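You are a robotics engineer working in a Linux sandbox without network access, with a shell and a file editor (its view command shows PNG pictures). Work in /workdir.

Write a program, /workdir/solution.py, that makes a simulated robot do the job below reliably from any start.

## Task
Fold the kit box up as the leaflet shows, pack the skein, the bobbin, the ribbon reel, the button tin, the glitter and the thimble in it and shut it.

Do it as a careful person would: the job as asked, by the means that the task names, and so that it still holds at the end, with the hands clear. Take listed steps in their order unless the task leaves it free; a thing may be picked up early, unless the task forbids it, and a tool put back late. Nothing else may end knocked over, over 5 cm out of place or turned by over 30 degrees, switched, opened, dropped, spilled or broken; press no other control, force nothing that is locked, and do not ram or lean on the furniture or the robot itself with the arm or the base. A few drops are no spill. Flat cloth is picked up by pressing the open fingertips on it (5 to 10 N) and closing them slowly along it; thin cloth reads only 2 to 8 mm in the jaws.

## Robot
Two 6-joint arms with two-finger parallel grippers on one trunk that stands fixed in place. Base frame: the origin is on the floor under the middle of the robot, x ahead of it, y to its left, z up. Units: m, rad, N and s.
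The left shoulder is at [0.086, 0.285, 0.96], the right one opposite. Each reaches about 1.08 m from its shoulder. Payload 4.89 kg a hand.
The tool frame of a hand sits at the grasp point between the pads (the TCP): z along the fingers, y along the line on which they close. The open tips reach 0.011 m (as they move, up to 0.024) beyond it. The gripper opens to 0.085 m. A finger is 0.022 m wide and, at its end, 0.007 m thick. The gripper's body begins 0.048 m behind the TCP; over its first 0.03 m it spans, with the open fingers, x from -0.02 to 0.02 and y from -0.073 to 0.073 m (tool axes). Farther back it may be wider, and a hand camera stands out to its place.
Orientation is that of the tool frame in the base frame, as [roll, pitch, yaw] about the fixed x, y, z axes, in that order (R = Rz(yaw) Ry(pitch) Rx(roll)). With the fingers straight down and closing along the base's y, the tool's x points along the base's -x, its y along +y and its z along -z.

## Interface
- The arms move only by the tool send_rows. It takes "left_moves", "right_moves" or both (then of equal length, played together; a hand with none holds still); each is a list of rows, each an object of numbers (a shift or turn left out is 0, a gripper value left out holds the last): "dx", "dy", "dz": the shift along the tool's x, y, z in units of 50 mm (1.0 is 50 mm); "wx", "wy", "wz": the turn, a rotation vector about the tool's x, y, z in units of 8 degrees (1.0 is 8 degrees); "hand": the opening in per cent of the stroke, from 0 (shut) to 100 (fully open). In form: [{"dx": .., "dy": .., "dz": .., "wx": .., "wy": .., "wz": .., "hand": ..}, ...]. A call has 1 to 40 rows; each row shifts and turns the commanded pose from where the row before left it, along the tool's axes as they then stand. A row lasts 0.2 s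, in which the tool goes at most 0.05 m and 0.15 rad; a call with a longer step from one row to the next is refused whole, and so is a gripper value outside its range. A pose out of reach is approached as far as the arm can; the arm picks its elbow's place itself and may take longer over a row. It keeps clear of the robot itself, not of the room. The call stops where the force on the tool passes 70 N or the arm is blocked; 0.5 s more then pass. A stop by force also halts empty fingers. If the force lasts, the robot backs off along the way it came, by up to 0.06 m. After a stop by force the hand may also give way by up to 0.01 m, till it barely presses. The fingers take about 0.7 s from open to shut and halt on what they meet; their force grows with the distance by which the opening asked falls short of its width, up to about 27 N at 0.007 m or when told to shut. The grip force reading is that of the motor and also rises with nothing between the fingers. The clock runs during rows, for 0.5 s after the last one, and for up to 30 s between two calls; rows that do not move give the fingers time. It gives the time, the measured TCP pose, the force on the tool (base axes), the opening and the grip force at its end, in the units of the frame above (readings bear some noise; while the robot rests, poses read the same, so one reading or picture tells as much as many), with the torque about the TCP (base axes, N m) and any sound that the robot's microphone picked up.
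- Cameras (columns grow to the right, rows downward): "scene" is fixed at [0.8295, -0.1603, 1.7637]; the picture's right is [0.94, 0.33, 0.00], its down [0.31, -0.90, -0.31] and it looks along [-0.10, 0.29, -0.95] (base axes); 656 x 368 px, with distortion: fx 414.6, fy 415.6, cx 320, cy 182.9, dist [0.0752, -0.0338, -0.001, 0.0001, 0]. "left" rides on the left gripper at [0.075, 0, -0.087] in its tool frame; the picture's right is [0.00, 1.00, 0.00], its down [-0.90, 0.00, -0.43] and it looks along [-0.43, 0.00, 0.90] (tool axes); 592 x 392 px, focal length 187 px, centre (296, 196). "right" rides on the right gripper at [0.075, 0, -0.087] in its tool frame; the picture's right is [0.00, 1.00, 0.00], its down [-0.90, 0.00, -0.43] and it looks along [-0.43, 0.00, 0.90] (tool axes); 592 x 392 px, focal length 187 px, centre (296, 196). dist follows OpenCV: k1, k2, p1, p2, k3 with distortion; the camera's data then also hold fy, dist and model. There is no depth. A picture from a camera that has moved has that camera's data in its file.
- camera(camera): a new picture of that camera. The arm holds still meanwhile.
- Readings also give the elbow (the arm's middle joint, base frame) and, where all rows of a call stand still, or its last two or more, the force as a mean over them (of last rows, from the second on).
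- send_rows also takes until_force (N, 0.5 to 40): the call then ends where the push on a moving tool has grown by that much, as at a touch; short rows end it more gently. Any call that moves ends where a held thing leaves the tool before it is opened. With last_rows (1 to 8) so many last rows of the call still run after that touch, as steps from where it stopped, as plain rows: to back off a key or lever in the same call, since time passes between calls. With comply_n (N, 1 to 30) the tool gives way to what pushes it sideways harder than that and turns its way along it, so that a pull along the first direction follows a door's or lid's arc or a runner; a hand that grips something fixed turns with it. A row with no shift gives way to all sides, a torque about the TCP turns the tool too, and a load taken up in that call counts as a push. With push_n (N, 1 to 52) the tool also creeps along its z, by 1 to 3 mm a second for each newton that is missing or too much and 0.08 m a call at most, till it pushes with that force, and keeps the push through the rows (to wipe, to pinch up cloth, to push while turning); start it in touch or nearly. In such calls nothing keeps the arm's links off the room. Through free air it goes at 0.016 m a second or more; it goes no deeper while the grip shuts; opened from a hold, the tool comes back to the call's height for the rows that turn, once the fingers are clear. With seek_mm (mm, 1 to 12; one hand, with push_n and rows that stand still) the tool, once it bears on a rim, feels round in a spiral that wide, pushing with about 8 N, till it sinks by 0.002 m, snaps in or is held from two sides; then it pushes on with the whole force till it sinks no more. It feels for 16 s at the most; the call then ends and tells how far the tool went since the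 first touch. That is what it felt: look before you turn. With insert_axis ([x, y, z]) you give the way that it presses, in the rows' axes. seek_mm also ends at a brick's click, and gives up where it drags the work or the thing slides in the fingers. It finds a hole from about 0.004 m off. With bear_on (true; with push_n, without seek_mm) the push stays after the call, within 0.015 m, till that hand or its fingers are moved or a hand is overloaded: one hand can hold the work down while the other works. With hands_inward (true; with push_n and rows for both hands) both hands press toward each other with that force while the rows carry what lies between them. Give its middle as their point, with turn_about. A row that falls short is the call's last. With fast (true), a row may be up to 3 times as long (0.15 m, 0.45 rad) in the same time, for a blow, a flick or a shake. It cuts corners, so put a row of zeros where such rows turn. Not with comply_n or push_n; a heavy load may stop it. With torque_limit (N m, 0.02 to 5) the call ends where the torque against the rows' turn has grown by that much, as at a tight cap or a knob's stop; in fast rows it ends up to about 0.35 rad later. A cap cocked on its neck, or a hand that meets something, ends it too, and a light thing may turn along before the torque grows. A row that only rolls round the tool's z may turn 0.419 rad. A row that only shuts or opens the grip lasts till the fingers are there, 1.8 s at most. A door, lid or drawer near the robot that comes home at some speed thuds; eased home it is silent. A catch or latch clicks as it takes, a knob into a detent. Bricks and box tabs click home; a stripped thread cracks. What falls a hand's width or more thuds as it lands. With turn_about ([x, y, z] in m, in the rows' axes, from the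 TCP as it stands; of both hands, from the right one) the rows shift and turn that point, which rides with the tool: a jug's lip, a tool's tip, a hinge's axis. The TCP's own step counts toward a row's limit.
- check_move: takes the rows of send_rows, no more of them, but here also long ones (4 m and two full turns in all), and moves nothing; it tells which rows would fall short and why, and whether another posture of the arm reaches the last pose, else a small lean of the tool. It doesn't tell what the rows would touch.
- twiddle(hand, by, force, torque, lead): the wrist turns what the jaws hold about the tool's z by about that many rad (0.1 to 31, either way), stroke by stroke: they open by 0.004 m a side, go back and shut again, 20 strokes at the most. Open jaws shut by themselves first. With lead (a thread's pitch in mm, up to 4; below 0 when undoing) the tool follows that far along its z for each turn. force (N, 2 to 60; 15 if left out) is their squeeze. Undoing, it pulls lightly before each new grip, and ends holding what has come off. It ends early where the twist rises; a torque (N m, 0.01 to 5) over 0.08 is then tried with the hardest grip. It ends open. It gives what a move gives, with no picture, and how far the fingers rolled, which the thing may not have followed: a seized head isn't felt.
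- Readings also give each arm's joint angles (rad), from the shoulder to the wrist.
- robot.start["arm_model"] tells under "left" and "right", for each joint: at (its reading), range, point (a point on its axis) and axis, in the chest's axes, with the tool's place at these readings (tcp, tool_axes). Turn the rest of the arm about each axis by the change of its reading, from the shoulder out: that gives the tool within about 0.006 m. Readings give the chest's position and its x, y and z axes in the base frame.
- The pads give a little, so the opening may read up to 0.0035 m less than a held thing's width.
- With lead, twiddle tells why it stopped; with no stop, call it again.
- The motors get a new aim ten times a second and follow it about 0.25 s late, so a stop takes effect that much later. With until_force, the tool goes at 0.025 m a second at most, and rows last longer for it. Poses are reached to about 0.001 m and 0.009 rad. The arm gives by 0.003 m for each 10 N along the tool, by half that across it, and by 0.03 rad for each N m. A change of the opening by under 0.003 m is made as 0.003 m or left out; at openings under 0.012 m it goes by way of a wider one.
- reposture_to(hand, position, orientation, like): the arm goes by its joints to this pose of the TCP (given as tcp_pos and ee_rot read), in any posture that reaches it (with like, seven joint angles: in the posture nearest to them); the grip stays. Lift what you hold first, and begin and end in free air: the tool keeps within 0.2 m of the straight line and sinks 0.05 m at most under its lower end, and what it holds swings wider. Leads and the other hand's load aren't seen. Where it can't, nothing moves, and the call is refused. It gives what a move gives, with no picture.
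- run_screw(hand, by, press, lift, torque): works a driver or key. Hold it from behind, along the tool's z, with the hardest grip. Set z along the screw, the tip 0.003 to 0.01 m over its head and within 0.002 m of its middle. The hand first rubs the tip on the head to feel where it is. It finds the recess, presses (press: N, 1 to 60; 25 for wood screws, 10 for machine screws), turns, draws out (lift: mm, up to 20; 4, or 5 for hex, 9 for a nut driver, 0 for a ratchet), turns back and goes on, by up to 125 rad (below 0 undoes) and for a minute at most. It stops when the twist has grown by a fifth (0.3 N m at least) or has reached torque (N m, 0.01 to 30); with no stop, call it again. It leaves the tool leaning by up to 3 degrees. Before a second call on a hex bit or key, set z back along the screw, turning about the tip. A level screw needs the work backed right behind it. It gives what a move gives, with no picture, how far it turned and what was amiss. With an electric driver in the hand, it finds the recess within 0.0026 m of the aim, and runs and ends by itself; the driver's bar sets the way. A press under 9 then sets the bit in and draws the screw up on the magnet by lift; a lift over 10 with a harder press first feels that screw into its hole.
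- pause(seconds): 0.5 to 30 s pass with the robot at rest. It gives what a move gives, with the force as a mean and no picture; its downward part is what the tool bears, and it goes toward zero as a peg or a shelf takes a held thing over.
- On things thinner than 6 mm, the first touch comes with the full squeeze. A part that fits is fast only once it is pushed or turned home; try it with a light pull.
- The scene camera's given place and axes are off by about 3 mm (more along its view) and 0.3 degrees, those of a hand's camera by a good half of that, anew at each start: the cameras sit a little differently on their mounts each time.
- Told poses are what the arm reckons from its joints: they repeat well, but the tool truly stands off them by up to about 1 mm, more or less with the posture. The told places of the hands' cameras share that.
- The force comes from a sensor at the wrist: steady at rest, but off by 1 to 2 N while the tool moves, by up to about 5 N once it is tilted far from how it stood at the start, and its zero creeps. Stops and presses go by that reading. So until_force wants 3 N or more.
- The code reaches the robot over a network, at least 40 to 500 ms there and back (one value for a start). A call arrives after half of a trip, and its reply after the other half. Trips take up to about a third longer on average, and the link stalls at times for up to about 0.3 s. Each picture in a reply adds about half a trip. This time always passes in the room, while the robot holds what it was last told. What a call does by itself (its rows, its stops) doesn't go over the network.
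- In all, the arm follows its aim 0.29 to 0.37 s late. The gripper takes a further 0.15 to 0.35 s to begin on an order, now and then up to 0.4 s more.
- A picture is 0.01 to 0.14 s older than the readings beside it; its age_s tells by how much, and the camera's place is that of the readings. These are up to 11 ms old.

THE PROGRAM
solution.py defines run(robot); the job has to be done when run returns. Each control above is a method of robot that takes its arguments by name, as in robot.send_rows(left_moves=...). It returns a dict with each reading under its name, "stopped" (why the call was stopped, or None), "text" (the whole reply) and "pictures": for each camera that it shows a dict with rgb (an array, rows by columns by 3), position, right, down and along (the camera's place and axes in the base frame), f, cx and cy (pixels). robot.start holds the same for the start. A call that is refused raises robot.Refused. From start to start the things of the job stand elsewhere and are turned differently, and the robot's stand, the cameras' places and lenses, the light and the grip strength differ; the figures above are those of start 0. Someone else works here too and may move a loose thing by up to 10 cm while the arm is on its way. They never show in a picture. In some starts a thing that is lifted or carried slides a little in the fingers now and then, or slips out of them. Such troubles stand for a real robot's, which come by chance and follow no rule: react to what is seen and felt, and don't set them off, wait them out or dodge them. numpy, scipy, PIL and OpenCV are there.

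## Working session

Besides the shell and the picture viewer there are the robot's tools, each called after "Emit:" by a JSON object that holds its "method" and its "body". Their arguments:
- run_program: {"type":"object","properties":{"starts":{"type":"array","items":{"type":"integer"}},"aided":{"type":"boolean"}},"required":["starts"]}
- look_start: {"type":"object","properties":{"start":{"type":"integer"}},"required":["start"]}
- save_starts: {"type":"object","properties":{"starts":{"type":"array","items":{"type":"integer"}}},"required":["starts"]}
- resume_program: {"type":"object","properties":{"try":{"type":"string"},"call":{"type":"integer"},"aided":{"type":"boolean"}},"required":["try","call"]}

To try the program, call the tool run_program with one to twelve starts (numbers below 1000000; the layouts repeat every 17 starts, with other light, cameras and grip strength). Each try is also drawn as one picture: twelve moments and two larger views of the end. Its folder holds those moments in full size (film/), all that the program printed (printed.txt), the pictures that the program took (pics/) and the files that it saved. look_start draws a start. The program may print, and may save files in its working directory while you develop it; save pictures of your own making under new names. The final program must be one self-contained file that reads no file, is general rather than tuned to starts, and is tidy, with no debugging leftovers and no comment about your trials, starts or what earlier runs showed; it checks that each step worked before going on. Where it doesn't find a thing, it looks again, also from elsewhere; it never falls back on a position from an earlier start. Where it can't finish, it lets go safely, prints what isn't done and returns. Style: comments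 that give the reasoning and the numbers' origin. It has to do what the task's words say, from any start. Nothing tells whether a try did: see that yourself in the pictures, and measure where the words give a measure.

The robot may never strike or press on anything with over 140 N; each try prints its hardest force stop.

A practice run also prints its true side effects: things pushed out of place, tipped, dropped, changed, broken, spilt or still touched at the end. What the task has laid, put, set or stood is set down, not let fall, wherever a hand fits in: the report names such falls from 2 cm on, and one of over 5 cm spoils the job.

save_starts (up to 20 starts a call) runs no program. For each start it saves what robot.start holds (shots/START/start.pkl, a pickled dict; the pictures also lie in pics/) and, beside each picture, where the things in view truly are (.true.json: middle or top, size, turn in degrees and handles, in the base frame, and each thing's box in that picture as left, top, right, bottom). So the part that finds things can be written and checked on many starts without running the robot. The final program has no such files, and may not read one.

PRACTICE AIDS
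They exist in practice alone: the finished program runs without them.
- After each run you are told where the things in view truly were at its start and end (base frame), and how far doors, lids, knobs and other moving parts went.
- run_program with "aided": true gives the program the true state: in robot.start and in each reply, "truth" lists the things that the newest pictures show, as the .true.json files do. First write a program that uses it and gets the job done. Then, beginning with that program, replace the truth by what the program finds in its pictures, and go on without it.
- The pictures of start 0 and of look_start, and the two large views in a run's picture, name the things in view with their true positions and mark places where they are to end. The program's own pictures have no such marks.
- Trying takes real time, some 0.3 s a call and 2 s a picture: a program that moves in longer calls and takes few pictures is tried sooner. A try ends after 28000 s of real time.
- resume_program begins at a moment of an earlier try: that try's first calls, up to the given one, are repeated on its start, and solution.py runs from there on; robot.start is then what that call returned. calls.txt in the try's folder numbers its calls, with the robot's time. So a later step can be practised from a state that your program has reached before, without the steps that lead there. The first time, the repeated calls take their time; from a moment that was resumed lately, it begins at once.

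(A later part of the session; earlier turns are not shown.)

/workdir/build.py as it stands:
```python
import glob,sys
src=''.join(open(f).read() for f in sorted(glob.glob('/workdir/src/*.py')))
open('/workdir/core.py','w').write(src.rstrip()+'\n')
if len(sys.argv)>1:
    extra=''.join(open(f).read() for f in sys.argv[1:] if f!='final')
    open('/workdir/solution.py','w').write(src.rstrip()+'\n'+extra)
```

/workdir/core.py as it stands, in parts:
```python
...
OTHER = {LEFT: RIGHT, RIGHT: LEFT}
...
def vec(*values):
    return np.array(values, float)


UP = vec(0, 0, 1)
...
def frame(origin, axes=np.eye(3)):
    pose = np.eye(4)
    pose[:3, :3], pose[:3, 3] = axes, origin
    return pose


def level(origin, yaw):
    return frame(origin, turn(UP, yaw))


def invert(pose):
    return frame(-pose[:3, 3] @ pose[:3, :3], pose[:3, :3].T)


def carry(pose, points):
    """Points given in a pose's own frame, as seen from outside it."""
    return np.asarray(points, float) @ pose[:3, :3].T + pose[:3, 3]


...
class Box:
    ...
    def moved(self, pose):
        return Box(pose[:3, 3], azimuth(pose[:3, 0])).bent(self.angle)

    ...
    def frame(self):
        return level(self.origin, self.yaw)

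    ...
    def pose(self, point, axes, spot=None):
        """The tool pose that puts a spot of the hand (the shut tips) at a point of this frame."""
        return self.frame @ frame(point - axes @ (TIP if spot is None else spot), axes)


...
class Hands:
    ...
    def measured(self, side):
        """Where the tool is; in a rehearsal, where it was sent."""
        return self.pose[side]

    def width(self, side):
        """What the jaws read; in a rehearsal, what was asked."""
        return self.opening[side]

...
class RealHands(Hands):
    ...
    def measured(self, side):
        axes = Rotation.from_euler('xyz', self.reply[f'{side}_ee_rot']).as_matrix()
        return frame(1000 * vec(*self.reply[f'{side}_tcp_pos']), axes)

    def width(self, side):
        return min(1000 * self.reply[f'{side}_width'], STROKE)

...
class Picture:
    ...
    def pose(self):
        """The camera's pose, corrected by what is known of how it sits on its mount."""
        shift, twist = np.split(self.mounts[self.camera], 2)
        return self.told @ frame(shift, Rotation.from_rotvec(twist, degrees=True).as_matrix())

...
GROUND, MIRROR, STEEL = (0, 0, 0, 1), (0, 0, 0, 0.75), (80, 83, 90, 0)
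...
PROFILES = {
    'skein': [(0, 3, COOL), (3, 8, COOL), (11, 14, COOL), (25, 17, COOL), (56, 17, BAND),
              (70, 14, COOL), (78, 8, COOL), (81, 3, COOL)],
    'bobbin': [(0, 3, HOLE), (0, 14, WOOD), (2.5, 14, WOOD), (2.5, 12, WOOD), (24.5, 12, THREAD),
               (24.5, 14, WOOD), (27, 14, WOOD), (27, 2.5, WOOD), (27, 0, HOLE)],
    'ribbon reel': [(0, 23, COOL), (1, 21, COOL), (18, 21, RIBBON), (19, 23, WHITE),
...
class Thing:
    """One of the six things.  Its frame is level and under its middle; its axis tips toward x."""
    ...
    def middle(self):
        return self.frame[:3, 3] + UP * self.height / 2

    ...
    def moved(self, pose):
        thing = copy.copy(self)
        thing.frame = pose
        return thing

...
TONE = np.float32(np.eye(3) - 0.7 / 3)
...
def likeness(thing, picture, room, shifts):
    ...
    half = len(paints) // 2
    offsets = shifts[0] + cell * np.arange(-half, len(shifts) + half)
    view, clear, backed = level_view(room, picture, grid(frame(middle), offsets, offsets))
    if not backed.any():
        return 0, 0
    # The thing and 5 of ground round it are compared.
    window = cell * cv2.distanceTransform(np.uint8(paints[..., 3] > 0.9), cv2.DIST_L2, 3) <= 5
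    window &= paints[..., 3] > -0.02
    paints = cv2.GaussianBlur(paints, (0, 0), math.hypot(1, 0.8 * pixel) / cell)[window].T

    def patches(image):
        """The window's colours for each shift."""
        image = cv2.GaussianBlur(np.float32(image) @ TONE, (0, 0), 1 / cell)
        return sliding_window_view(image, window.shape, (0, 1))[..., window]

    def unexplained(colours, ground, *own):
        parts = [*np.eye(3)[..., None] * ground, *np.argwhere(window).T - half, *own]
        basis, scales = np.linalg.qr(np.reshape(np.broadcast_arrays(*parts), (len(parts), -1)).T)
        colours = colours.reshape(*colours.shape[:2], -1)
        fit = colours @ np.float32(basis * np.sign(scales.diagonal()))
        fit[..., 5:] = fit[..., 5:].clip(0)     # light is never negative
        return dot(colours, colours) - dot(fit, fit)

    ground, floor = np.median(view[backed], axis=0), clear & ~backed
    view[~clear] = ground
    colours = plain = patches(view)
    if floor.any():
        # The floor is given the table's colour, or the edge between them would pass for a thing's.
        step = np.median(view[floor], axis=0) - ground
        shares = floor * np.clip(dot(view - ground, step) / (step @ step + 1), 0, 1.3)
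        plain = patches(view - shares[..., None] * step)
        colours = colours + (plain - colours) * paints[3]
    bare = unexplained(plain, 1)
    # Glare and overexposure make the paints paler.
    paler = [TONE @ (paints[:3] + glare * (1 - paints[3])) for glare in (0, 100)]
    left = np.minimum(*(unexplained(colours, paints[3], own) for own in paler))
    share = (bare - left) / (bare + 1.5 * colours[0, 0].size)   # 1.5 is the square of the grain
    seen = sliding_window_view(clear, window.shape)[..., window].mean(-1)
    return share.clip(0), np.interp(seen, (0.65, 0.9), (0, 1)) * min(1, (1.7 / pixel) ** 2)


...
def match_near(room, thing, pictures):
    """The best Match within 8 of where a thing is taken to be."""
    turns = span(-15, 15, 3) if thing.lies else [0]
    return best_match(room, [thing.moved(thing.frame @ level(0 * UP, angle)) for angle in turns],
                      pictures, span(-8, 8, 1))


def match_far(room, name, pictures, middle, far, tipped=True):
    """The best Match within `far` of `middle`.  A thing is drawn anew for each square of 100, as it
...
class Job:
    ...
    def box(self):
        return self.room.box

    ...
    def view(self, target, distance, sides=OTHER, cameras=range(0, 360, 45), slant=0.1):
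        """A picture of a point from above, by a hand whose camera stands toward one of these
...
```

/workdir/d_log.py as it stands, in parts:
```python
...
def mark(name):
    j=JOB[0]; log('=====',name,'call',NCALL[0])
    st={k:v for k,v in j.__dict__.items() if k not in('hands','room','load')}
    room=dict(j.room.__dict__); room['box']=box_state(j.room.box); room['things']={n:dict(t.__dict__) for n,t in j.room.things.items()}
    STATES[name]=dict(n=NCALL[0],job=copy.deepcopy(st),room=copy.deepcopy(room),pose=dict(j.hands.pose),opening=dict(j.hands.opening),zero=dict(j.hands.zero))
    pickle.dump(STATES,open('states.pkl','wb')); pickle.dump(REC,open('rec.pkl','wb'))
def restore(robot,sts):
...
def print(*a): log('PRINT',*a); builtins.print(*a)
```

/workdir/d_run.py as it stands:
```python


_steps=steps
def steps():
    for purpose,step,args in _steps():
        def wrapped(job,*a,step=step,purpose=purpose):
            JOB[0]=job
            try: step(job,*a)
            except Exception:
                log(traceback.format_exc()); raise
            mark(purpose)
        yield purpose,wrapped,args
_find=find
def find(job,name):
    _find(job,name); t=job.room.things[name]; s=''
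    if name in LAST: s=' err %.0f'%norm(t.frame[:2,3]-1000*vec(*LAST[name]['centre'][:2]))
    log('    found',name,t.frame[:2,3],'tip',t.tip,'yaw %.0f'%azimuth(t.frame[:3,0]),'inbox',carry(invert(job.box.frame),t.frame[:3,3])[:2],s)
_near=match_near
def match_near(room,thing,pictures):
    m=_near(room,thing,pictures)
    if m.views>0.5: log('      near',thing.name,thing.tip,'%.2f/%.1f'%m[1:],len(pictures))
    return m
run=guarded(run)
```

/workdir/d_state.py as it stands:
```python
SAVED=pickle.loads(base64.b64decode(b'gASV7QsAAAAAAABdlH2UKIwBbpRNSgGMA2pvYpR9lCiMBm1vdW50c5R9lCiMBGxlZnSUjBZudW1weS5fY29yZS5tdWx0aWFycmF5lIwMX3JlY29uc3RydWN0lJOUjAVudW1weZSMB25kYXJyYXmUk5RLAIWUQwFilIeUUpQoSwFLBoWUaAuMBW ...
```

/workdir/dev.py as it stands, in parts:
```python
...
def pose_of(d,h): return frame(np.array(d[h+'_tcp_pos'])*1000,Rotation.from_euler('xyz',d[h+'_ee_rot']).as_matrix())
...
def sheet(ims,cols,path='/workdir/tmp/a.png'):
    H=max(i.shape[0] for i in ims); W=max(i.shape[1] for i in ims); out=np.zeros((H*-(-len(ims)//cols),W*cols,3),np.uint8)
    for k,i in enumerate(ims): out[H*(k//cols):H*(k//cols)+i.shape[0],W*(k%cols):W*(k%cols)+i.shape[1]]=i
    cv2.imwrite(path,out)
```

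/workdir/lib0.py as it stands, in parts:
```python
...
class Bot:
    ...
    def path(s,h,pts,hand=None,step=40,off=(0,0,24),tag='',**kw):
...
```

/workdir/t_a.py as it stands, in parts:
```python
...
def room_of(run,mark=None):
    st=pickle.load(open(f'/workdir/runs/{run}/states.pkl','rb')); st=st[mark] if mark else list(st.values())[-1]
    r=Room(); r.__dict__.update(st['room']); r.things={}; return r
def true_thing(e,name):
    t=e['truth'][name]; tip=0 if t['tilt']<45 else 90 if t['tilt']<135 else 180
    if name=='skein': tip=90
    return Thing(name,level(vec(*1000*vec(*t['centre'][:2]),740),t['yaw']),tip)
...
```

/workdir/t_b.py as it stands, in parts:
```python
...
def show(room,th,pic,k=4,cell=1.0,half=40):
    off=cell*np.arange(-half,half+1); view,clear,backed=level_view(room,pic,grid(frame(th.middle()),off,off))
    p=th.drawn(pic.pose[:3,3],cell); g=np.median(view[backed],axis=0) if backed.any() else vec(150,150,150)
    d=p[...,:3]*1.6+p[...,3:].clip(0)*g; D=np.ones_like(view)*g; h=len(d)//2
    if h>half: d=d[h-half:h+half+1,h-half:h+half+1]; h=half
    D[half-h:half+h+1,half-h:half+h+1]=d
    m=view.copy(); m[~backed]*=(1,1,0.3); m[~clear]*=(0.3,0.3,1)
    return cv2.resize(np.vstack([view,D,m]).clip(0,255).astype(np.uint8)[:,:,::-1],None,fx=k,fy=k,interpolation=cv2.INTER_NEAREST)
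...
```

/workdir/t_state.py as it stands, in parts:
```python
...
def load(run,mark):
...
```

```bash
cd /workdir && export OMP_NUM_THREADS=1 OPENBLAS_NUM_THREADS=1 && cat dev.py | head -30 && cat > t_d.py <<'E'
# bench of true odd landings (single views) for variants of likeness
from t_b import *
import core,inspect,os
if not os.path.exists('tmp/odd2.pkl'):
    D=pickle.load(open('tmp/odd.pkl','rb')); out=[]
    for key,room,es in D:
        if len(es)>2 and key[1]!='skein': out.append((key,room,es[:5]))
    E=recs.load('084_start74'); room=room_of('084_start74')
    out.append((('084_74','button tin',326),room,[e for e in E if e['n'] in (333,335,337)]+[e for e in E if e['n']>340 and 'button tin' in e['truth']]))
    for k,r,es in out:
        for e in es: e.pop('r',None)
    pickle.dump(out,open('tmp/odd2.pkl','wb'))
D=pickle.load(open('tmp/odd2.pkl','rb'))
def odd():
    for key,room,es in D:
        room.things={}; out=[]
        for e in es:
            if key[1] not in e['truth']: continue
            room.box=e['box']; th=true_thing(e,key[1])
            ths=[th.moved(th.frame@level(0*UP,a)) for a in ((90,-90) if th.tip==90 and key[1]!='thimble' and key[1]!='bobbin' else range(0,360,30) if th.tip==90 else (0,))]
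            m=max((match_near(room,t,[e['pic']]) for t in ths),key=lambda m:m.likeness)
            if m.views>0.3: out.append('%.2f/%.1f'%m[1:])
        print('  ',key[:3],th.tip,'in' if is_in(room,th) else 'out',' '.join(out))
def is_in(room,th): return abs(carry(invert(room.box.frame),th.middle())[:2]).max()<86
if __name__=='__main__': odd()
E
python t_d.py
```

```text
from core import *
import core,json,pickle,glob,time,lay
np.set_printoptions(suppress=True,precision=2,linewidth=200)
def mounts0(): return {c:np.zeros(6) for c in (LEFT,RIGHT,'scene')}
def pose_of(d,h): return frame(np.array(d[h+'_tcp_pos'])*1000,Rotation.from_euler('xyz',d[h+'_ee_rot']).as_matrix())
def arms_of(d): return [Posture(h,pose_of(d,h)).spheres(min(85,d[h+'_width']*1000)) for h in (LEFT,RIGHT)]
def start_pics(i):
    d=pickle.load(open(f'/workdir/shots/{i}/start.pkl','rb')); m=mounts0()
    return [Picture(s,c,arms_of(d),m) for c,s in d['pictures'].items()]
def shot(prefix):
    c=json.load(open(prefix+'.json')); c['rgb']=cv2.imread(prefix+'.png')[:,:,::-1].copy(); return c
def draw(pic,box=None,k=2,mask=True):
    im=np.clip(pic.rgb,0,255).astype(np.uint8)[:,:,::-1].copy()
    if mask: im[pic.clear<0.5,0]=np.clip(im[pic.clear<0.5,0].astype(int)+70,0,255)
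    im=cv2.resize(im,None,fx=k,fy=k,interpolation=cv2.INTER_CUBIC)
    if box is not None:
        n,pl,px,nr,ln=visible_edges(box,pic,PANELS); m=edge_misses(pic,px,nr,ln,2)
        for p,mm in zip(px,m):
            cv2.circle(im,tuple(np.round(((p+0.5)*k-0.5)*8).astype(int).tolist()),8,(0,255,0) if abs(mm)<1 else (0,255,255) if abs(mm)<3 else (255,0,255),-1,cv2.LINE_AA,3)
    return im
def sheet(ims,cols,path='/workdir/tmp/a.png'):
    H=max(i.shape[0] for i in ims); W=max(i.shape[1] for i in ims); out=np.zeros((H*-(-len(ims)//cols),W*cols,3),np.uint8)
    for k,i in enumerate(ims): out[H*(k//cols):H*(k//cols)+i.shape[0],W*(k%cols):W*(k%cols)+i.shape[1]]=i
    cv2.imwrite(path,out)
   ('078_start63', 'bobbin', 9) 90 out 0.79/1.0 0.84/1.0 0.79/1.0 0.69/1.0
   ('078_start63', 'bobbin', 9) 90 in 0.73/1.0 0.78/1.0 0.80/1.0 0.77/1.0 0.80/1.0
   ('078_start63', 'button tin', 18) 180 out 0.83/1.0 0.26/1.0 0.43/1.0 0.78/1.0 0.29/1.0
   ('078_start64', 'ribbon reel', 18) 180 out 0.72/1.0 0.73/1.0 0.75/1.0 0.69/1.0 0.72/1.0
   ('078_start64', 'ribbon reel', 18) 180 in 0.90/1.0 0.88/1.0 0.70/1.0 0.77/1.0
   ('078_start64', 'ribbon reel', 18) 180 in 0.87/1.0 0.88/1.0 0.88/1.0 0.89/1.0 0.90/1.0
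   ('078_start64', 'thimble', 9) 90 in 0.71/1.0 0.76/1.0 0.60/1.0 0.64/1.0 0.68/1.0
   ('078_start65', 'glitter', 9) 90 in 0.64/1.0 0.59/1.0 0.62/1.0 0.41/1.0 0.59/1.0
   ('078_start65', 'thimble', 9) 90 out 0.62/1.0 0.66/1.0 0.69/1.0 0.58/1.0 0.60/1.0
   ('078_start65', 'thimble', 9) 90 in 0.79/1.0 0.81/1.0 0.80/1.0
   ('078_start66', 'ribbon reel', 9) 90 in 0.67/1.0 0.68/1.0 0.68/1.0 0.65/1.0 0.39/1.0
   ('078_start66', 'button tin', 9) 90 out 0.41/1.0 0.34/1.0 0.59/1.0 0.43/1.0 0.58/1.0
   ('078_start66', 'button tin', 9) 90 in 0.63/1.0 0.62/1.0 0.64/1.0 0.67/1.0 0.64/1.0
   ('078_start66', 'glitter', 9) 90 in 0.43/1.0 0.37/1.0 0.45/1.0 0.36/1.0 0.16/0.5
   ('078_start68', 'glitter', 9) 90 in 0.62/1.0 0.58/1.0 0.61/1.0 0.54/1.0 0.57/1.0
   ('078_start69', 'thimble', 9) 90 in 0.79/1.0 0.77/1.0 0.78/1.0 0.77/1.0 0.76/1.0
   ('074_start52', 'button tin', 9) 90 in 0.65/1.0 0.40/1.0 0.62/1.0 0.64/1.0 0.28/0.9
   ('084_74', 'button tin', 326) 90 out 0.33/1.0 0.19/0.9 0.15/0.6 0.17/0.5
```

```bash
cd /workdir && export OMP_NUM_THREADS=1 OPENBLAS_NUM_THREADS=1 && cat > t_f.py <<'E'
from t_d import *
SRC=inspect.getsource(core.likeness)
def variant(*subs):
    s=SRC
    for a,b in zip(subs[::2],subs[1::2]):
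        assert a in s,a
        s=s.replace(a,b)
    exec(s,core.__dict__)
ERODE=("    view[~clear] = ground\n","    view[cv2.distanceTransform(np.uint8(clear), cv2.DIST_L2, 3) * cell <= EE] = ground\n")
HALO=("    paints = cv2.GaussianBlur(paints","    halo = (-cv2.GaussianBlur(1 - np.float32(paints[..., 3] > 0.9), (0, 0), HH / cell) * cv2.GaussianBlur(np.float32(paints[..., 3] > 0.9), (0, 0), 1 / cell))[window]\n    paints = cv2.GaussianBlur(paints",
      "unexplained(colours, paints[3], own)","unexplained(colours, paints[3], own, (TONE @ ground)[:, None] * halo)")
def tin():
    for key,room,es in D:
        if key[1]!='button tin': continue
        room.things={}; out=[]
        for e in es:
            if key[1] not in e['truth']: continue
            room.box=e['box']; th=true_thing(e,key[1])
            ths=[th.moved(th.frame@level(0*UP,a)) for a in ((90,-90) if th.tip==90 else (0,))]
            m=max((match_near(room,t,[e['pic']]) for t in ths),key=lambda m:m.likeness)
            if m.views>0.3: out.append('%.2f/%.1f'%m[1:])
        print('  ',key[:3],th.tip,'in' if is_in(room,th) else 'out',' '.join(out))
if __name__=='__main__':
    for ee in (1.5,2.5,3.5):
        core.EE=ee; print('erode',ee); variant(*ERODE); tin()
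    core.EE=2.5
    for hh in (3,5):
        core.HH=hh; print('halo',hh); variant(*ERODE,*HALO); tin()
E
python t_f.py
```

```text
erode 1.5
   ('078_start63', 'button tin', 18) 180 out 0.83/1.0 0.26/1.0 0.43/1.0 0.78/1.0 0.29/1.0
   ('078_start66', 'button tin', 9) 90 out 0.41/1.0 0.34/1.0 0.59/1.0 0.43/1.0 0.58/1.0
   ('078_start66', 'button tin', 9) 90 in 0.63/1.0 0.62/1.0 0.64/1.0 0.67/1.0 0.64/1.0
   ('074_start52', 'button tin', 9) 90 in 0.64/1.0 0.39/1.0 0.62/1.0 0.64/1.0 0.28/0.9
   ('084_74', 'button tin', 326) 90 out 0.35/1.0 0.18/0.9 0.15/0.6 0.17/0.5
erode 2.5
   ('078_start63', 'button tin', 18) 180 out 0.83/1.0 0.26/1.0 0.43/1.0 0.78/1.0 0.29/1.0
   ('078_start66', 'button tin', 9) 90 out 0.41/1.0 0.34/1.0 0.59/1.0 0.43/1.0 0.58/1.0
   ('078_start66', 'button tin', 9) 90 in 0.63/1.0 0.62/1.0 0.64/1.0 0.67/1.0 0.64/1.0
   ('074_start52', 'button tin', 9) 90 in 0.64/1.0 0.37/1.0 0.61/1.0 0.63/1.0 0.28/0.8
   ('084_74', 'button tin', 326) 90 out 0.36/1.0 0.18/0.9 0.13/0.6 0.16/0.5
erode 3.5
   ('078_start63', 'button tin', 18) 180 out 0.83/1.0 0.26/1.0 0.43/1.0 0.78/1.0 0.29/1.0
   ('078_start66', 'button tin', 9) 90 out 0.41/1.0 0.34/1.0 0.59/1.0 0.43/1.0 0.58/1.0
   ('078_start66', 'button tin', 9) 90 in 0.63/1.0 0.62/1.0 0.64/1.0 0.67/1.0 0.64/1.0
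   ('074_start52', 'button tin', 9) 90 in 0.63/1.0 0.34/1.0 0.60/1.0 0.62/1.0 0.28/0.9
   ('084_74', 'button tin', 326) 90 out 0.37/1.0 0.17/0.9 0.12/0.6 0.17/0.6
halo 3
   ('078_start63', 'button tin', 18) 180 out 0.83/1.0 0.26/1.0 0.44/1.0 0.78/1.0 0.29/1.0
   ('078_start66', 'button tin', 9) 90 out 0.41/1.0 0.34/1.0 0.59/1.0 0.43/1.0 0.58/1.0
   ('078_start66', 'button tin', 9) 90 in 0.63/1.0 0.62/1.0 0.64/1.0 0.67/1.0 0.64/1.0
   ('074_start52', 'button tin', 9) 90 in 0.64/1.0 0.37/1.0 0.61/1.0 0.63/1.0 0.28/0.8
   ('084_74', 'button tin', 326) 90 out 0.36/1.0 0.18/0.9 0.13/0.6 0.16/0.5
halo 5
   ('078_start63', 'button tin', 18) 180 out 0.83/1.0 0.26/1.0 0.45/1.0 0.78/1.0 0.29/1.0
   ('078_start66', 'button tin', 9) 90 out 0.41/1.0 0.35/1.0 0.59/1.0 0.43/1.0 0.58/1.0
   ('078_start66', 'button tin', 9) 90 in 0.63/1.0 0.62/1.0 0.64/1.0 0.67/1.0 0.64/1.0
   ('074_start52', 'button tin', 9) 90 in 0.64/1.0 0.37/1.0 0.61/1.0 0.63/1.0 0.28/0.8
   ('084_74', 'button tin', 326) 90 out 0.36/1.0 0.18/0.9 0.13/0.6 0.16/0.5
```

```bash
cd /workdir && export OMP_NUM_THREADS=1 OPENBLAS_NUM_THREADS=1 && cat > t_g.py <<'E'
from t_f import *
STRIPES=("    left = np.minimum(*(unexplained(colours, paints[3], own) for own in paler))",
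"""    across = cell * (np.argwhere(window)[:, ::-1] - half) @ thing.frame[:2, 1] / thing.width
    stripes = [np.floor(KK * (across + 0.5)).clip(0, KK - 1) == k for k in range(KK)] if thing.lies else [1]
    left = np.minimum(*(unexplained(colours, paints[3], *(own * s for s in stripes)) for own in paler))""")
if __name__=='__main__':
  P=dict(PROFILES)
  for prof in (P['lying button tin'],P['lying button tin'][:-1],[(0, 20, MIRROR), (21, 21, (40,44,54,0.4)), (21, 20, STEEL), (21, 0, MIRROR)],[(0, 20, MIRROR), (21, 21, (40,44,54,0.6)), (21, 20, STEEL), (21, 0, MIRROR)]):
    PROFILES['lying button tin']=prof
    for kk in (1,4,7):
        core.KK=kk; print('stripes',kk,prof[1],len(prof)); variant(*STRIPES); tin()
E
python t_g.py | grep -v " 180 "
```

```text
stripes 1 (21, 21, (80, 83, 90, 0)) 5
   ('078_start66', 'button tin', 9) 90 out 0.41/1.0 0.34/1.0 0.59/1.0 0.43/1.0 0.58/1.0
   ('078_start66', 'button tin', 9) 90 in 0.63/1.0 0.62/1.0 0.64/1.0 0.67/1.0 0.64/1.0
   ('074_start52', 'button tin', 9) 90 in 0.65/1.0 0.40/1.0 0.62/1.0 0.64/1.0 0.28/0.9
   ('084_74', 'button tin', 326) 90 out 0.33/1.0 0.19/0.9 0.15/0.6 0.17/0.5
stripes 4 (21, 21, (80, 83, 90, 0)) 5
   ('078_start66', 'button tin', 9) 90 out 0.55/1.0 0.44/1.0 0.67/1.0 0.55/1.0 0.69/1.0
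   ('078_start66', 'button tin', 9) 90 in 0.71/1.0 0.69/1.0 0.71/1.0 0.78/1.0 0.75/1.0
   ('074_start52', 'button tin', 9) 90 in 0.75/1.0 0.67/1.0 0.75/1.0 0.74/1.0 0.46/0.9
   ('084_74', 'button tin', 326) 90 out 0.45/1.0 0.20/0.9 0.17/0.6 0.32/0.5
stripes 7 (21, 21, (80, 83, 90, 0)) 5
   ('078_start66', 'button tin', 9) 90 out 0.60/1.0 0.59/1.0 0.70/1.0 0.61/1.0 0.72/1.0
   ('078_start66', 'button tin', 9) 90 in 0.74/1.0 0.73/1.0 0.71/1.0 0.82/1.0 0.80/1.0
   ('074_start52', 'button tin', 9) 90 in 0.81/1.0 0.72/1.0 0.81/1.0 0.80/1.0 0.51/0.9
   ('084_74', 'button tin', 326) 90 out 0.54/1.0 0.27/0.9 0.20/0.6 0.34/0.6
stripes 1 (21, 21, (80, 83, 90, 0)) 4
   ('078_start66', 'button tin', 9) 90 out 0.31/1.0 0.25/1.0 0.26/1.0 0.30/1.0 0.21/1.0
   ('078_start66', 'button tin', 9) 90 in 0.62/1.0 0.62/1.0 0.55/1.0 0.58/1.0 0.63/1.0
   ('074_start52', 'button tin', 9) 90 in 0.55/1.0 0.45/1.0 0.53/1.0 0.55/1.0 0.35/0.7
   ('084_74', 'button tin', 326) 90 out 0.20/1.0 0.13/0.9 0.06/0.6 0.19/0.5
stripes 4 (21, 21, (80, 83, 90, 0)) 4
   ('078_start66', 'button tin', 9) 90 out 0.64/1.0 0.56/1.0 0.74/1.0 0.64/1.0 0.76/1.0
   ('078_start66', 'button tin', 9) 90 in 0.71/1.0 0.70/1.0 0.78/1.0 0.84/1.0 0.83/1.0
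   ('074_start52', 'button tin', 9) 90 in 0.79/1.0 0.72/1.0 0.81/1.0 0.78/1.0 0.52/0.8
   ('084_74', 'button tin', 326) 90 out 0.61/1.0 0.22/0.9 0.15/0.5 0.34/0.5
stripes 7 (21, 21, (80, 83, 90, 0)) 4
   ('078_start66', 'button tin', 9) 90 out 0.68/1.0 0.65/1.0 0.78/1.0 0.68/1.0 0.77/1.0
   ('078_start66', 'button tin', 9) 90 in 0.74/1.0 0.74/1.0 0.83/1.0 0.87/1.0 0.87/1.0
   ('074_start52', 'button tin', 9) 90 in 0.85/1.0 0.75/1.0 0.86/1.0 0.85/1.0 0.54/0.8
   ('084_74', 'button tin', 326) 90 out 0.64/1.0 0.27/0.9 0.17/0.5 0.36/0.6
stripes 1 (21, 21, (40, 44, 54, 0.4)) 4
   ('078_start66', 'button tin', 9) 90 out 0.31/1.0 0.25/1.0 0.25/1.0 0.30/1.0 0.20/1.0
   ('078_start66', 'button tin', 9) 90 in 0.64/1.0 0.64/1.0 0.55/1.0 0.57/1.0 0.61/1.0
   ('074_start52', 'button tin', 9) 90 in 0.54/1.0 0.46/1.0 0.52/1.0 0.54/1.0 0.36/0.9
   ('084_74', 'button tin', 326) 90 out 0.19/1.0 0.12/0.9 0.05/0.6 0.18/0.5
stripes 4 (21, 21, (40, 44, 54, 0.4)) 4
   ('078_start66', 'button tin', 9) 90 out 0.63/1.0 0.57/1.0 0.73/1.0 0.63/1.0 0.78/1.0
   ('078_start66', 'button tin', 9) 90 in 0.74/1.0 0.73/1.0 0.83/1.0 0.87/1.0 0.81/1.0
   ('074_start52', 'button tin', 9) 90 in 0.85/1.0 0.81/1.0 0.86/1.0 0.84/1.0 0.60/0.8
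   ('084_74', 'button tin', 326) 90 out 0.63/1.0 0.22/0.9 0.16/0.5 0.36/0.6
stripes 7 (21, 21, (40, 44, 54, 0.4)) 4
   ('078_start66', 'button tin', 9) 90 out 0.68/1.0 0.63/1.0 0.77/1.0 0.68/1.0 0.77/1.0
   ('078_start66', 'button tin', 9) 90 in 0.80/1.0 0.79/1.0 0.88/1.0 0.90/1.0 0.86/1.0
   ('074_start52', 'button tin', 9) 90 in 0.90/1.0 0.84/1.0 0.90/1.0 0.90/1.0 0.62/0.8
   ('084_74', 'button tin', 326) 90 out 0.66/1.0 0.28/0.9 0.18/0.5 0.36/0.6
stripes 1 (21, 21, (40, 44, 54, 0.6)) 4
   ('078_start66', 'button tin', 9) 90 out 0.31/1.0 0.26/1.0 0.25/1.0 0.30/1.0 0.20/1.0
   ('078_start66', 'button tin', 9) 90 in 0.62/1.0 0.63/1.0 0.54/1.0 0.56/1.0 0.60/1.0
   ('074_start52', 'button tin', 9) 90 in 0.54/1.0 0.47/1.0 0.52/1.0 0.53/1.0 0.35/0.7
   ('084_74', 'button tin', 326) 90 out 0.20/1.0 0.14/0.9 0.06/0.6 0.18/0.6
stripes 4 (21, 21, (40, 44, 54, 0.6)) 4
   ('078_start66', 'button tin', 9) 90 out 0.67/1.0 0.60/1.0 0.78/1.0 0.67/1.0 0.82/1.0
   ('078_start66', 'button tin', 9) 90 in 0.74/1.0 0.73/1.0 0.82/1.0 0.86/1.0 0.82/1.0
   ('074_start52', 'button tin', 9) 90 in 0.84/1.0 0.82/1.0 0.86/1.0 0.84/1.0 0.61/0.9
   ('084_74', 'button tin', 326) 90 out 0.66/1.0 0.25/0.9 0.17/0.6 0.36/0.6
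stripes 7 (21, 21, (40, 44, 54, 0.6)) 4
   ('078_start66', 'button tin', 9) 90 out 0.71/1.0 0.69/1.0 0.82/1.0 0.71/1.0 0.83/1.0
   ('078_start66', 'button tin', 9) 90 in 0.81/1.0 0.80/1.0 0.87/1.0 0.90/1.0 0.87/1.0
   ('074_start52', 'button tin', 9) 90 in 0.88/1.0 0.85/1.0 0.90/1.0 0.88/1.0 0.63/0.9
   ('084_74', 'button tin', 326) 90 out 0.70/1.0 0.31/0.9 0.20/0.6 0.36/0.6
```

```bash
cd /workdir && export OMP_NUM_THREADS=1 OPENBLAS_NUM_THREADS=1 && cat > t_i.py <<'E'
from t_g import *
import sys
E=[e for e in recs.load('084_start74') if e['n']>=326]; room=room_of('084_start74')
st=list(pickle.load(open('runs/084_start74/states.pkl','rb')).values())[-1]
for n,d in st['room']['things'].items(): t=Thing.__new__(Thing); t.__dict__.update(d); room.things[n]=t
true=vec(717,101,761)
def false(name):
    out=[]
    for e in E[1::2]:
        room.box=e['box']; p=e['pic']; eye=p.pose[:3,3]; spot=eye*(1,1,0)+UP*740
        spot=carry(pose_of(e['r'],p.camera),vec(0,0,160)); 
        keep=dict(room.things); 
        if name!='button tin': room.things['x']=keep[name]; 
        room.things['y']=Thing('button tin',level(true*(1,1,0)+740*UP,0),90); room.things['y'].name='y'
        m=match_far(room,name,[p],spot,150); room.things=keep
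        out.append('%.2f(%d)'%(m.likeness,m.thing.tip))
    print(name,' '.join(out),flush=True)
mode=sys.argv[1]
if mode!='old':
    PROFILES['lying button tin']=[(0, 20, MIRROR), (21, 21, (40,44,54,0.5)), (21, 20, STEEL), (21, 0, MIRROR)]
    core.KK=int(mode); variant(*STRIPES)
for n in ('button tin','thimble','glitter','ribbon reel'): false(n)
E
(python t_i.py old > tmp/o1.txt &  python t_i.py 5 > tmp/o2.txt; wait); cat tmp/o1.txt tmp/o2.txt
```

```text
button tin 0.16(90) 0.00(0) 0.13(90) 0.35(90) 0.11(90) 0.00(0) 0.34(90) 0.00(0) 0.21(90) 0.27(180)
thimble 0.33(90) 0.22(180) 0.63(90) 0.19(0) 0.13(0) 0.12(180) 0.52(90) 0.14(90) 0.14(0) 0.45(0)
glitter 0.01(0) 0.01(0) 0.00(0) 0.00(0) 0.12(90) 0.00(0) 0.00(0) 0.00(0) 0.00(0) 0.00(0)
ribbon reel 0.00(0) 0.03(0) 0.15(0) 0.23(90) 0.00(0) 0.31(90) 0.00(0) 0.00(0) 0.00(0) 0.04(0)
button tin 0.41(90) 0.56(90) 0.54(90) 0.43(90) 0.29(90) 0.00(0) 0.51(90) 0.11(90) 0.24(90) 0.41(90)
thimble 0.48(90) 0.37(90) 0.37(0) 0.40(90) 0.13(0) 0.16(90) 0.31(0) 0.26(90) 0.39(90) 0.55(90)
glitter 0.16(90) 0.01(0) 0.00(0) 0.00(0) 0.13(90) 0.00(0) 0.00(0) 0.00(0) 0.00(0) 0.00(0)
ribbon reel 0.19(90) 0.03(0) 0.15(0) 0.23(90) 0.19(90) 0.31(90) 0.00(0) 0.00(0) 0.00(0) 0.04(0)
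```

```bash
cd /workdir && export OMP_NUM_THREADS=1 OPENBLAS_NUM_THREADS=1 && python - <<'E'
import re
s=open('t_i.py').read()
s=s.replace("        out.append(","        if m.likeness>0.33: ims.append(show(room,m.thing,p,2,1.0,36))\n        out.append(").replace("true=vec","ims=[]\ntrue=vec").replace("for n in ('button tin','thimble','glitter','ribbon reel'): false(n)","false(sys.argv[2]); sheet(ims,12,'tmp/f%s.png'%sys.argv[3])")
open('t_i.py','w').write(s)
E
(python t_i.py old thimble 1 > tmp/o1.txt &  python t_i.py 5 "button tin" 2 > tmp/o2.txt; wait); cat tmp/o1.txt tmp/o2.txt; python -c "
import cv2,numpy as np
a=cv2.imread('tmp/f1.png');b=cv2.imread('tmp/f2.png');w=146
cv2.imwrite('tmp/a.png',np.hstack([a[:,:4*w],b[:,:7*w]]))"
```

```text
thimble 0.33(90) 0.22(180) 0.63(90) 0.19(0) 0.13(0) 0.12(180) 0.52(90) 0.14(90) 0.14(0) 0.45(0)
button tin 0.41(90) 0.56(90) 0.54(90) 0.43(90) 0.29(90) 0.00(0) 0.51(90) 0.11(90) 0.24(90) 0.41(90)
```

View /workdir/tmp/a.png

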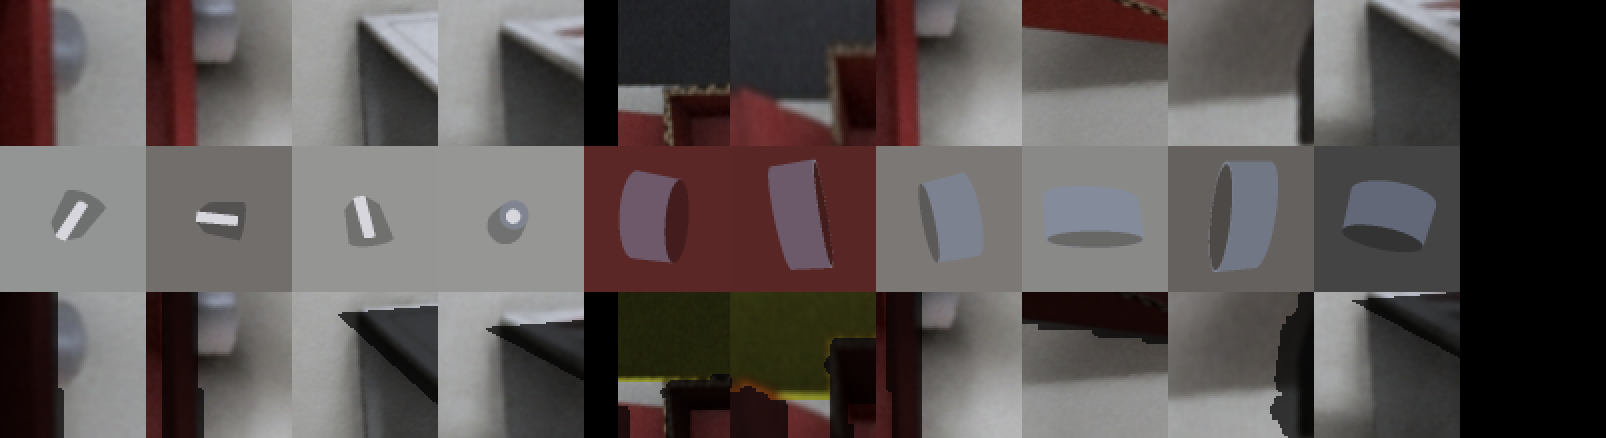

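```bash
cd /workdir && export OMP_NUM_THREADS=1 OPENBLAS_NUM_THREADS=1 && cat > t_j.py <<'E'
from t_f import *
import sys
BOTH=("    def patches(image):",
"""    across = cell * (np.argwhere(window)[:, ::-1] - half) @ thing.frame[:2, 1] / thing.width
    stripes = [np.floor(KK * (across + 0.5)).clip(0, KK - 1) == k for k in range(KK)] if thing.lies else [1]

    def patches(image):""",
"*np.argwhere(window).T - half, *own]","*np.argwhere(window).T - half, *stripes[1:], *own]",
"        fit[..., 5:] = fit[..., 5:].clip(0)","        fit[..., 4 + len(stripes):] = fit[..., 4 + len(stripes):].clip(0)",
"unexplained(colours, paints[3], own)","unexplained(colours, paints[3], *(own * s for s in stripes))")
E=[e for e in recs.load('084_start74') if e['n']>=326]; room=room_of('084_start74')
st=list(pickle.load(open('runs/084_start74/states.pkl','rb')).values())[-1]
for n,d in st['room']['things'].items(): t=Thing.__new__(Thing); t.__dict__.update(d); room.things[n]=t
true=vec(717,101,761); ims=[]
def false(name):
    out=[]
    for e in E[1::2]:
        room.box=e['box']; p=e['pic']
        spot=carry(pose_of(e['r'],p.camera),vec(0,0,160)); 
        keep=dict(room.things); 
        if name!='button tin': room.things['x']=keep[name]; 
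        room.things['y']=Thing('button tin',level(true*(1,1,0)+740*UP,0),0)
        m=match_far(room,name,[p],spot,150); room.things=keep
        if m.likeness>0.33: ims.append(show(room,m.thing,p,2,1.0,36))
        out.append('%.2f(%d)'%(m.likeness,m.thing.tip))
    print(name,' '.join(out),flush=True)
if __name__=='__main__':
    PROFILES['lying button tin']=[(0, 20, MIRROR), (21, 21, (40,44,54,0.5)), (21, 20, STEEL), (21, 0, MIRROR)]
    core.KK=int(sys.argv[1]); variant(*BOTH); odd(); false('button tin'); false('thimble')
E
(python t_j.py 4 > tmp/o1.txt &  python t_j.py 7 > tmp/o2.txt; wait); cat tmp/o1.txt tmp/o2.txt | grep -v " 180 "
```

```text
   ('078_start63', 'bobbin', 9) 90 out 0.83/1.0 0.85/1.0 0.81/1.0 0.75/1.0
   ('078_start63', 'bobbin', 9) 90 in 0.75/1.0 0.80/1.0 0.83/1.0 0.79/1.0 0.82/1.0
   ('078_start64', 'thimble', 9) 90 in 0.67/1.0 0.72/1.0 0.53/1.0 0.58/1.0 0.65/1.0
   ('078_start65', 'glitter', 9) 90 in 0.76/1.0 0.72/1.0 0.73/1.0 0.59/1.0 0.78/1.0
   ('078_start65', 'thimble', 9) 90 out 0.64/1.0 0.64/1.0 0.64/1.0 0.48/1.0 0.53/1.0
   ('078_start65', 'thimble', 9) 90 in 0.74/1.0 0.76/1.0 0.76/1.0
   ('078_start66', 'ribbon reel', 9) 90 in 0.75/1.0 0.76/1.0 0.75/1.0 0.75/1.0 0.60/1.0
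   ('078_start66', 'button tin', 9) 90 out 0.65/1.0 0.56/1.0 0.73/1.0 0.66/1.0 0.73/1.0
   ('078_start66', 'button tin', 9) 90 in 0.75/1.0 0.75/1.0 0.81/1.0 0.83/1.0 0.80/1.0
   ('078_start66', 'glitter', 9) 90 in 0.62/1.0 0.50/1.0 0.62/1.0 0.47/1.0 0.22/0.4
   ('078_start68', 'glitter', 9) 90 in 0.73/1.0 0.75/1.0 0.77/1.0 0.65/1.0 0.70/1.0
   ('078_start69', 'thimble', 9) 90 in 0.74/1.0 0.73/1.0 0.74/1.0 0.73/1.0 0.73/1.0
   ('074_start52', 'button tin', 9) 90 in 0.82/1.0 0.83/1.0 0.83/1.0 0.82/1.0 0.61/0.9
   ('084_74', 'button tin', 326) 90 out 0.56/1.0 0.23/0.9 0.13/0.6 0.34/0.5
button tin 0.41(90) 0.37(90) 0.52(90) 0.51(90) 0.25(90) 0.00(0) 0.34(90) 0.13(90) 0.35(90) 0.47(90)
thimble 0.35(90) 0.31(90) 0.54(90) 0.41(90) 0.27(90) 0.17(90) 0.31(0) 0.20(90) 0.14(0) 0.45(0)
   ('078_start63', 'bobbin', 9) 90 out 0.83/1.0 0.84/1.0 0.81/1.0 0.75/1.0
   ('078_start63', 'bobbin', 9) 90 in 0.75/1.0 0.81/1.0 0.84/1.0 0.80/1.0 0.82/1.0
   ('078_start64', 'thimble', 9) 90 in 0.66/1.0 0.72/1.0 0.56/1.0 0.57/1.0 0.64/1.0
   ('078_start65', 'glitter', 9) 90 in 0.79/1.0 0.74/1.0 0.76/1.0 0.63/1.0 0.82/1.0
   ('078_start65', 'thimble', 9) 90 out 0.54/1.0 0.58/1.0 0.58/1.0 0.45/1.0 0.48/1.0
   ('078_start65', 'thimble', 9) 90 in 0.70/1.0 0.72/1.0 0.72/1.0
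   ('078_start66', 'ribbon reel', 9) 90 in 0.77/1.0 0.77/1.0 0.77/1.0 0.77/1.0 0.64/1.0
   ('078_start66', 'button tin', 9) 90 out 0.73/1.0 0.65/1.0 0.78/1.0 0.73/1.0 0.76/1.0
   ('078_start66', 'button tin', 9) 90 in 0.79/1.0 0.79/1.0 0.86/1.0 0.88/1.0 0.85/1.0
   ('078_start66', 'glitter', 9) 90 in 0.63/1.0 0.51/1.0 0.63/1.0 0.48/1.0 0.23/0.4
   ('078_start68', 'glitter', 9) 90 in 0.76/1.0 0.77/1.0 0.80/1.0 0.66/1.0 0.72/1.0
   ('078_start69', 'thimble', 9) 90 in 0.74/1.0 0.72/1.0 0.73/1.0 0.72/1.0 0.73/1.0
   ('074_start52', 'button tin', 9) 90 in 0.86/1.0 0.84/1.0 0.87/1.0 0.86/1.0 0.61/0.9
   ('084_74', 'button tin', 326) 90 out 0.64/1.0 0.25/0.9 0.14/0.6 0.34/0.5
button tin 0.42(90) 0.49(90) 0.46(90) 0.58(90) 0.27(90) 0.00(0) 0.35(90) 0.19(90) 0.42(90) 0.32(90)
thimble 0.40(90) 0.32(90) 0.58(90) 0.19(0) 0.13(0) 0.20(90) 0.31(0) 0.25(90) 0.31(90) 0.45(0)
```

```bash
cd /workdir && export OMP_NUM_THREADS=1 OPENBLAS_NUM_THREADS=1 && cat emb.py && sed -n 322,328p runs/084_start74/calls.txt && python emb.py "pack the ribbon reel" 084_start74 && cat > d_x.py <<'E'

@guarded
def run(robot):
    job=restore(robot,SAVED); h=job.hands
    for s in OTHER: h.pose[s]=h.measured(s); h.opening[s]=h.width(s)
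    del job.room.things['button tin']
    for d,slant in ((240,0.3),(330,0.3)):
        for c in range(0,360,45): job.view(vec(717,101,761),d,cameras=[c],slant=slant)
    mark('x')
E
python build.py d_log.py d_run.py d_state.py d_x.py
```

```text
# emb.py MARK RUN... -> d_state.py with the pickled states
import sys,pickle,base64,glob
sts=[pickle.load(open(f'/workdir/runs/{r}/states.pkl','rb'))[sys.argv[1]] for r in sys.argv[2:]]
open('/workdir/d_state.py','w').write('\nSAVED=pickle.loads(base64.b64decode(%r))\n'%base64.b64encode(pickle.dumps(sts)))
print([(r,st['n']) for r,st in zip(sys.argv[2:],sts)])
322 757.3 s pause
323 759.2 s send_rows
324 760.6 s send_rows
325 762.6 s send_rows
326 763.0 s camera
327 766.4 s camera
328 774.3 s send_rows
[('084_start74', 312)]
```

Emit:
{"method": "resume_program", "body": {"try": "084_start74", "call": 324, "aided": true}}

```text
start 74: the program ran to its end; ended at 827 s after 33 calls; force stops 0; side effects: none; picture: runs/085_start74/film.png
truly, at the start (base frame, m): kit box middle [0.659, 0.279, 0.741], turned 79.0 degrees; skein middle [0.941, 0.251, 0.756], turned 96.0 degrees; kit box inside top [0.657, 0.28, 0.743], turned 79.0 degrees; bobbin middle [1.038, 0.133, 0.753], turned -95.0 degrees; ribbon reel middle [0.964, 0.362, 0.749], turned -119.0 degrees; button tin middle [0.842, 0.073, 0.75], turned 8.0 degrees; glitter middle [0.968, 0.151, 0.752], turned -113.0 degrees; thimble middle [0.864, 0.171, 0.751], turned 88.0 degrees; leaflet middle [0.718, 0.532, 0.873], turned -4.0 degrees; kit box right back ear middle [0.572, 0.416, 0.741], turned to 0.0 degrees (shut 90.0, open 0.0); kit box right side middle [0.681, 0.394, 0.741], turned to 0.0 degrees (shut 90.0, open 0.0); kit box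 right lid wing middle [0.461, 0.427, 0.741], turned to 0.0 degrees (shut 90.0, open 0.0); kit box back wall middle [0.549, 0.301, 0.741], turned to -0.0 degrees (shut 90.0, open 0.0); kit box right front ear middle [0.792, 0.373, 0.741], turned to -0.0 degrees (shut 90.0, open 0.0); kit box left side middle [0.637, 0.164, 0.741], turned to 0.0 degrees (shut 90.0, open 0.0); kit box left back ear middle [0.527, 0.186, 0.741], turned to 0.0 degrees (shut 90.0, open 0.0)
truly, at the end (base frame, m): kit box middle [0.62, 0.151, 0.741], turned 88.0 degrees; skein middle [0.62, 0.182, 0.759], turned 89.0 degrees; kit box inside top [0.618, 0.151, 0.743], turned 88.0 degrees; bobbin middle [0.671, 0.187, 0.756], turned -68.0 degrees; ribbon reel middle [0.613, 0.099, 0.752], turned 148.0 degrees; button tin middle [0.717, 0.101, 0.761], turned 88.0 degrees; glitter middle [0.968, 0.151, 0.752], turned -113.0 degrees; thimble middle [0.864, 0.171, 0.751], turned 88.0 degrees; kit box wall top middle [0.703, 0.148, 0.792], turned to 93.3 degrees (shut 90.0, open 0.0); kit box front wall middle [0.707, 0.148, 0.767], turned to 89.5 degrees (shut 90.0, open 0.0); kit box inner wall middle [0.7, 0.148, 0.767], turned to 85.9 degrees (shut 90.0, open 0.0); kit box left side middle [0.617, 0.059, 0.767], turned to 90.0 degrees (shut 90.0, open 0.0); kit box left lid wing middle [0.43, 0.07, 0.836], turned to 89.8 degrees (shut 90.0, open 0.0); kit box right side middle [0.623, 0.242, 0.767], turned to 90.0 degrees (shut 90.0, open 0.0); kit box left back ear middle [0.536, 0.091, 0.767], turned to 92.3 degrees (shut 90.0, open 0.0); kit box right back ear middle [0.541, 0.217, 0.767], turned to 93.8 degrees (shut 90.0, open 0.0)
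truly, parts that move: kit box right back ear turns from 90 (shut) to 0 (open) degrees: 0 at the start, -74.3 to 161.1 on the way, 93.8 at the end; kit box right side turns from 90 (shut) to 0 (open) degrees: 0 at the start, 0 to 159.7 on the way, 90 at the end; kit box right lid wing turns from 90 (shut) to 0 (open) degrees: 0 at the start, 0 to 159.2 on the way, 93.1 at the end; kit box back wall turns from 90 (shut) to 0 (open) degrees: -0 at the start, -0.2 to 35.5 on the way, 35.4 at the end; kit box right front ear turns from 90 (shut) to 0 (open) degrees: -0 at the start, -74.4 to 160.6 on the way, 89.6 at the end; kit box left side turns from 90 (shut) to 0 (open) degrees: 0 at the start, 0 to 159.4 on the way, 90 at the end; kit box left back ear turns from 90 (shut) to 0 (open) degrees: 0 at the start, -73.3 to 161.2 on the way, 92.3 at the end; kit box front wall turns from 90 (shut) to 0 (open) degrees: -0 at the start, -0.1 to 90.6 on the way, 89.5 at the end
```

```bash
cd /workdir && export OMP_NUM_THREADS=1 OPENBLAS_NUM_THREADS=1 && cat > t_c.py <<'E'
from t_j import *
E=recs.load('085_start74'); room=room_of('084_start74'); ims=[]; room.things={}
P=dict(PROFILES)
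for e in E:
    room.box=e['box']; th=true_thing(e,'button tin'); th=th.moved(th.frame@level(0*UP,90))
    r=[]
    for mode in (0,1):
        PROFILES.update(P); variant()
        if mode: PROFILES['lying button tin']=[(0, 20, MIRROR), (21, 21, (40,44,54,0.5)), (21, 20, STEEL), (21, 0, MIRROR)]; core.KK=7; variant(*BOTH)
        m=max((match_near(room,th.moved(th.frame@level(0*UP,a)),[e['pic']]) for a in (0,180)),key=lambda m:m.likeness); r.append('%.2f/%.2f'%m[1:])
    PROFILES.update(P)
    print(e['n'],r, carry(invert(room.box.frame),e['pic'].pose[:3,3]).round())
    im=show(room,th,e['pic'],2); ims.append(im[:2*len(im)//3])
sheet(ims,8)
E
python t_c.py
```

```text
314 ['0.15/0.63', '0.44/0.96'] [170. -47. 261.]
316 ['0.22/0.80', '0.55/0.99'] [148.   3. 261.]
318 ['0.30/1.00', '0.49/1.00'] [ 97.  23. 261.]
320 ['0.11/0.77', '0.17/0.69'] [ 45.   1. 261.]
322 ['0.03/0.37', '0.06/0.35'] [ 25. -51. 261.]
324 ['0.22/0.78', '0.19/0.74'] [  47. -101.  260.]
326 ['0.35/0.94', '0.57/1.00'] [  99. -122.  260.]
328 ['0.23/0.72', '0.50/0.96'] [ 150. -100.  261.]
331 ['0.15/0.58', '0.41/0.75'] [197. -47. 349.]
333 ['0.19/0.63', '0.49/0.86'] [166.  23. 349.]
335 ['0.43/0.86', '0.57/0.85'] [ 96.  50. 349.]
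337 ['0.21/0.64', '0.19/0.60'] [ 27.  20. 349.]
339 ['0.08/0.31', '0.06/0.26'] [ -1. -51. 349.]
341 ['0.24/0.63', '0.20/0.51'] [  29. -121.  349.]
343 ['0.45/0.83', '0.61/0.86'] [  99. -149.  349.]
345 ['0.23/0.65', '0.50/0.86'] [ 169. -119.  349.]
```

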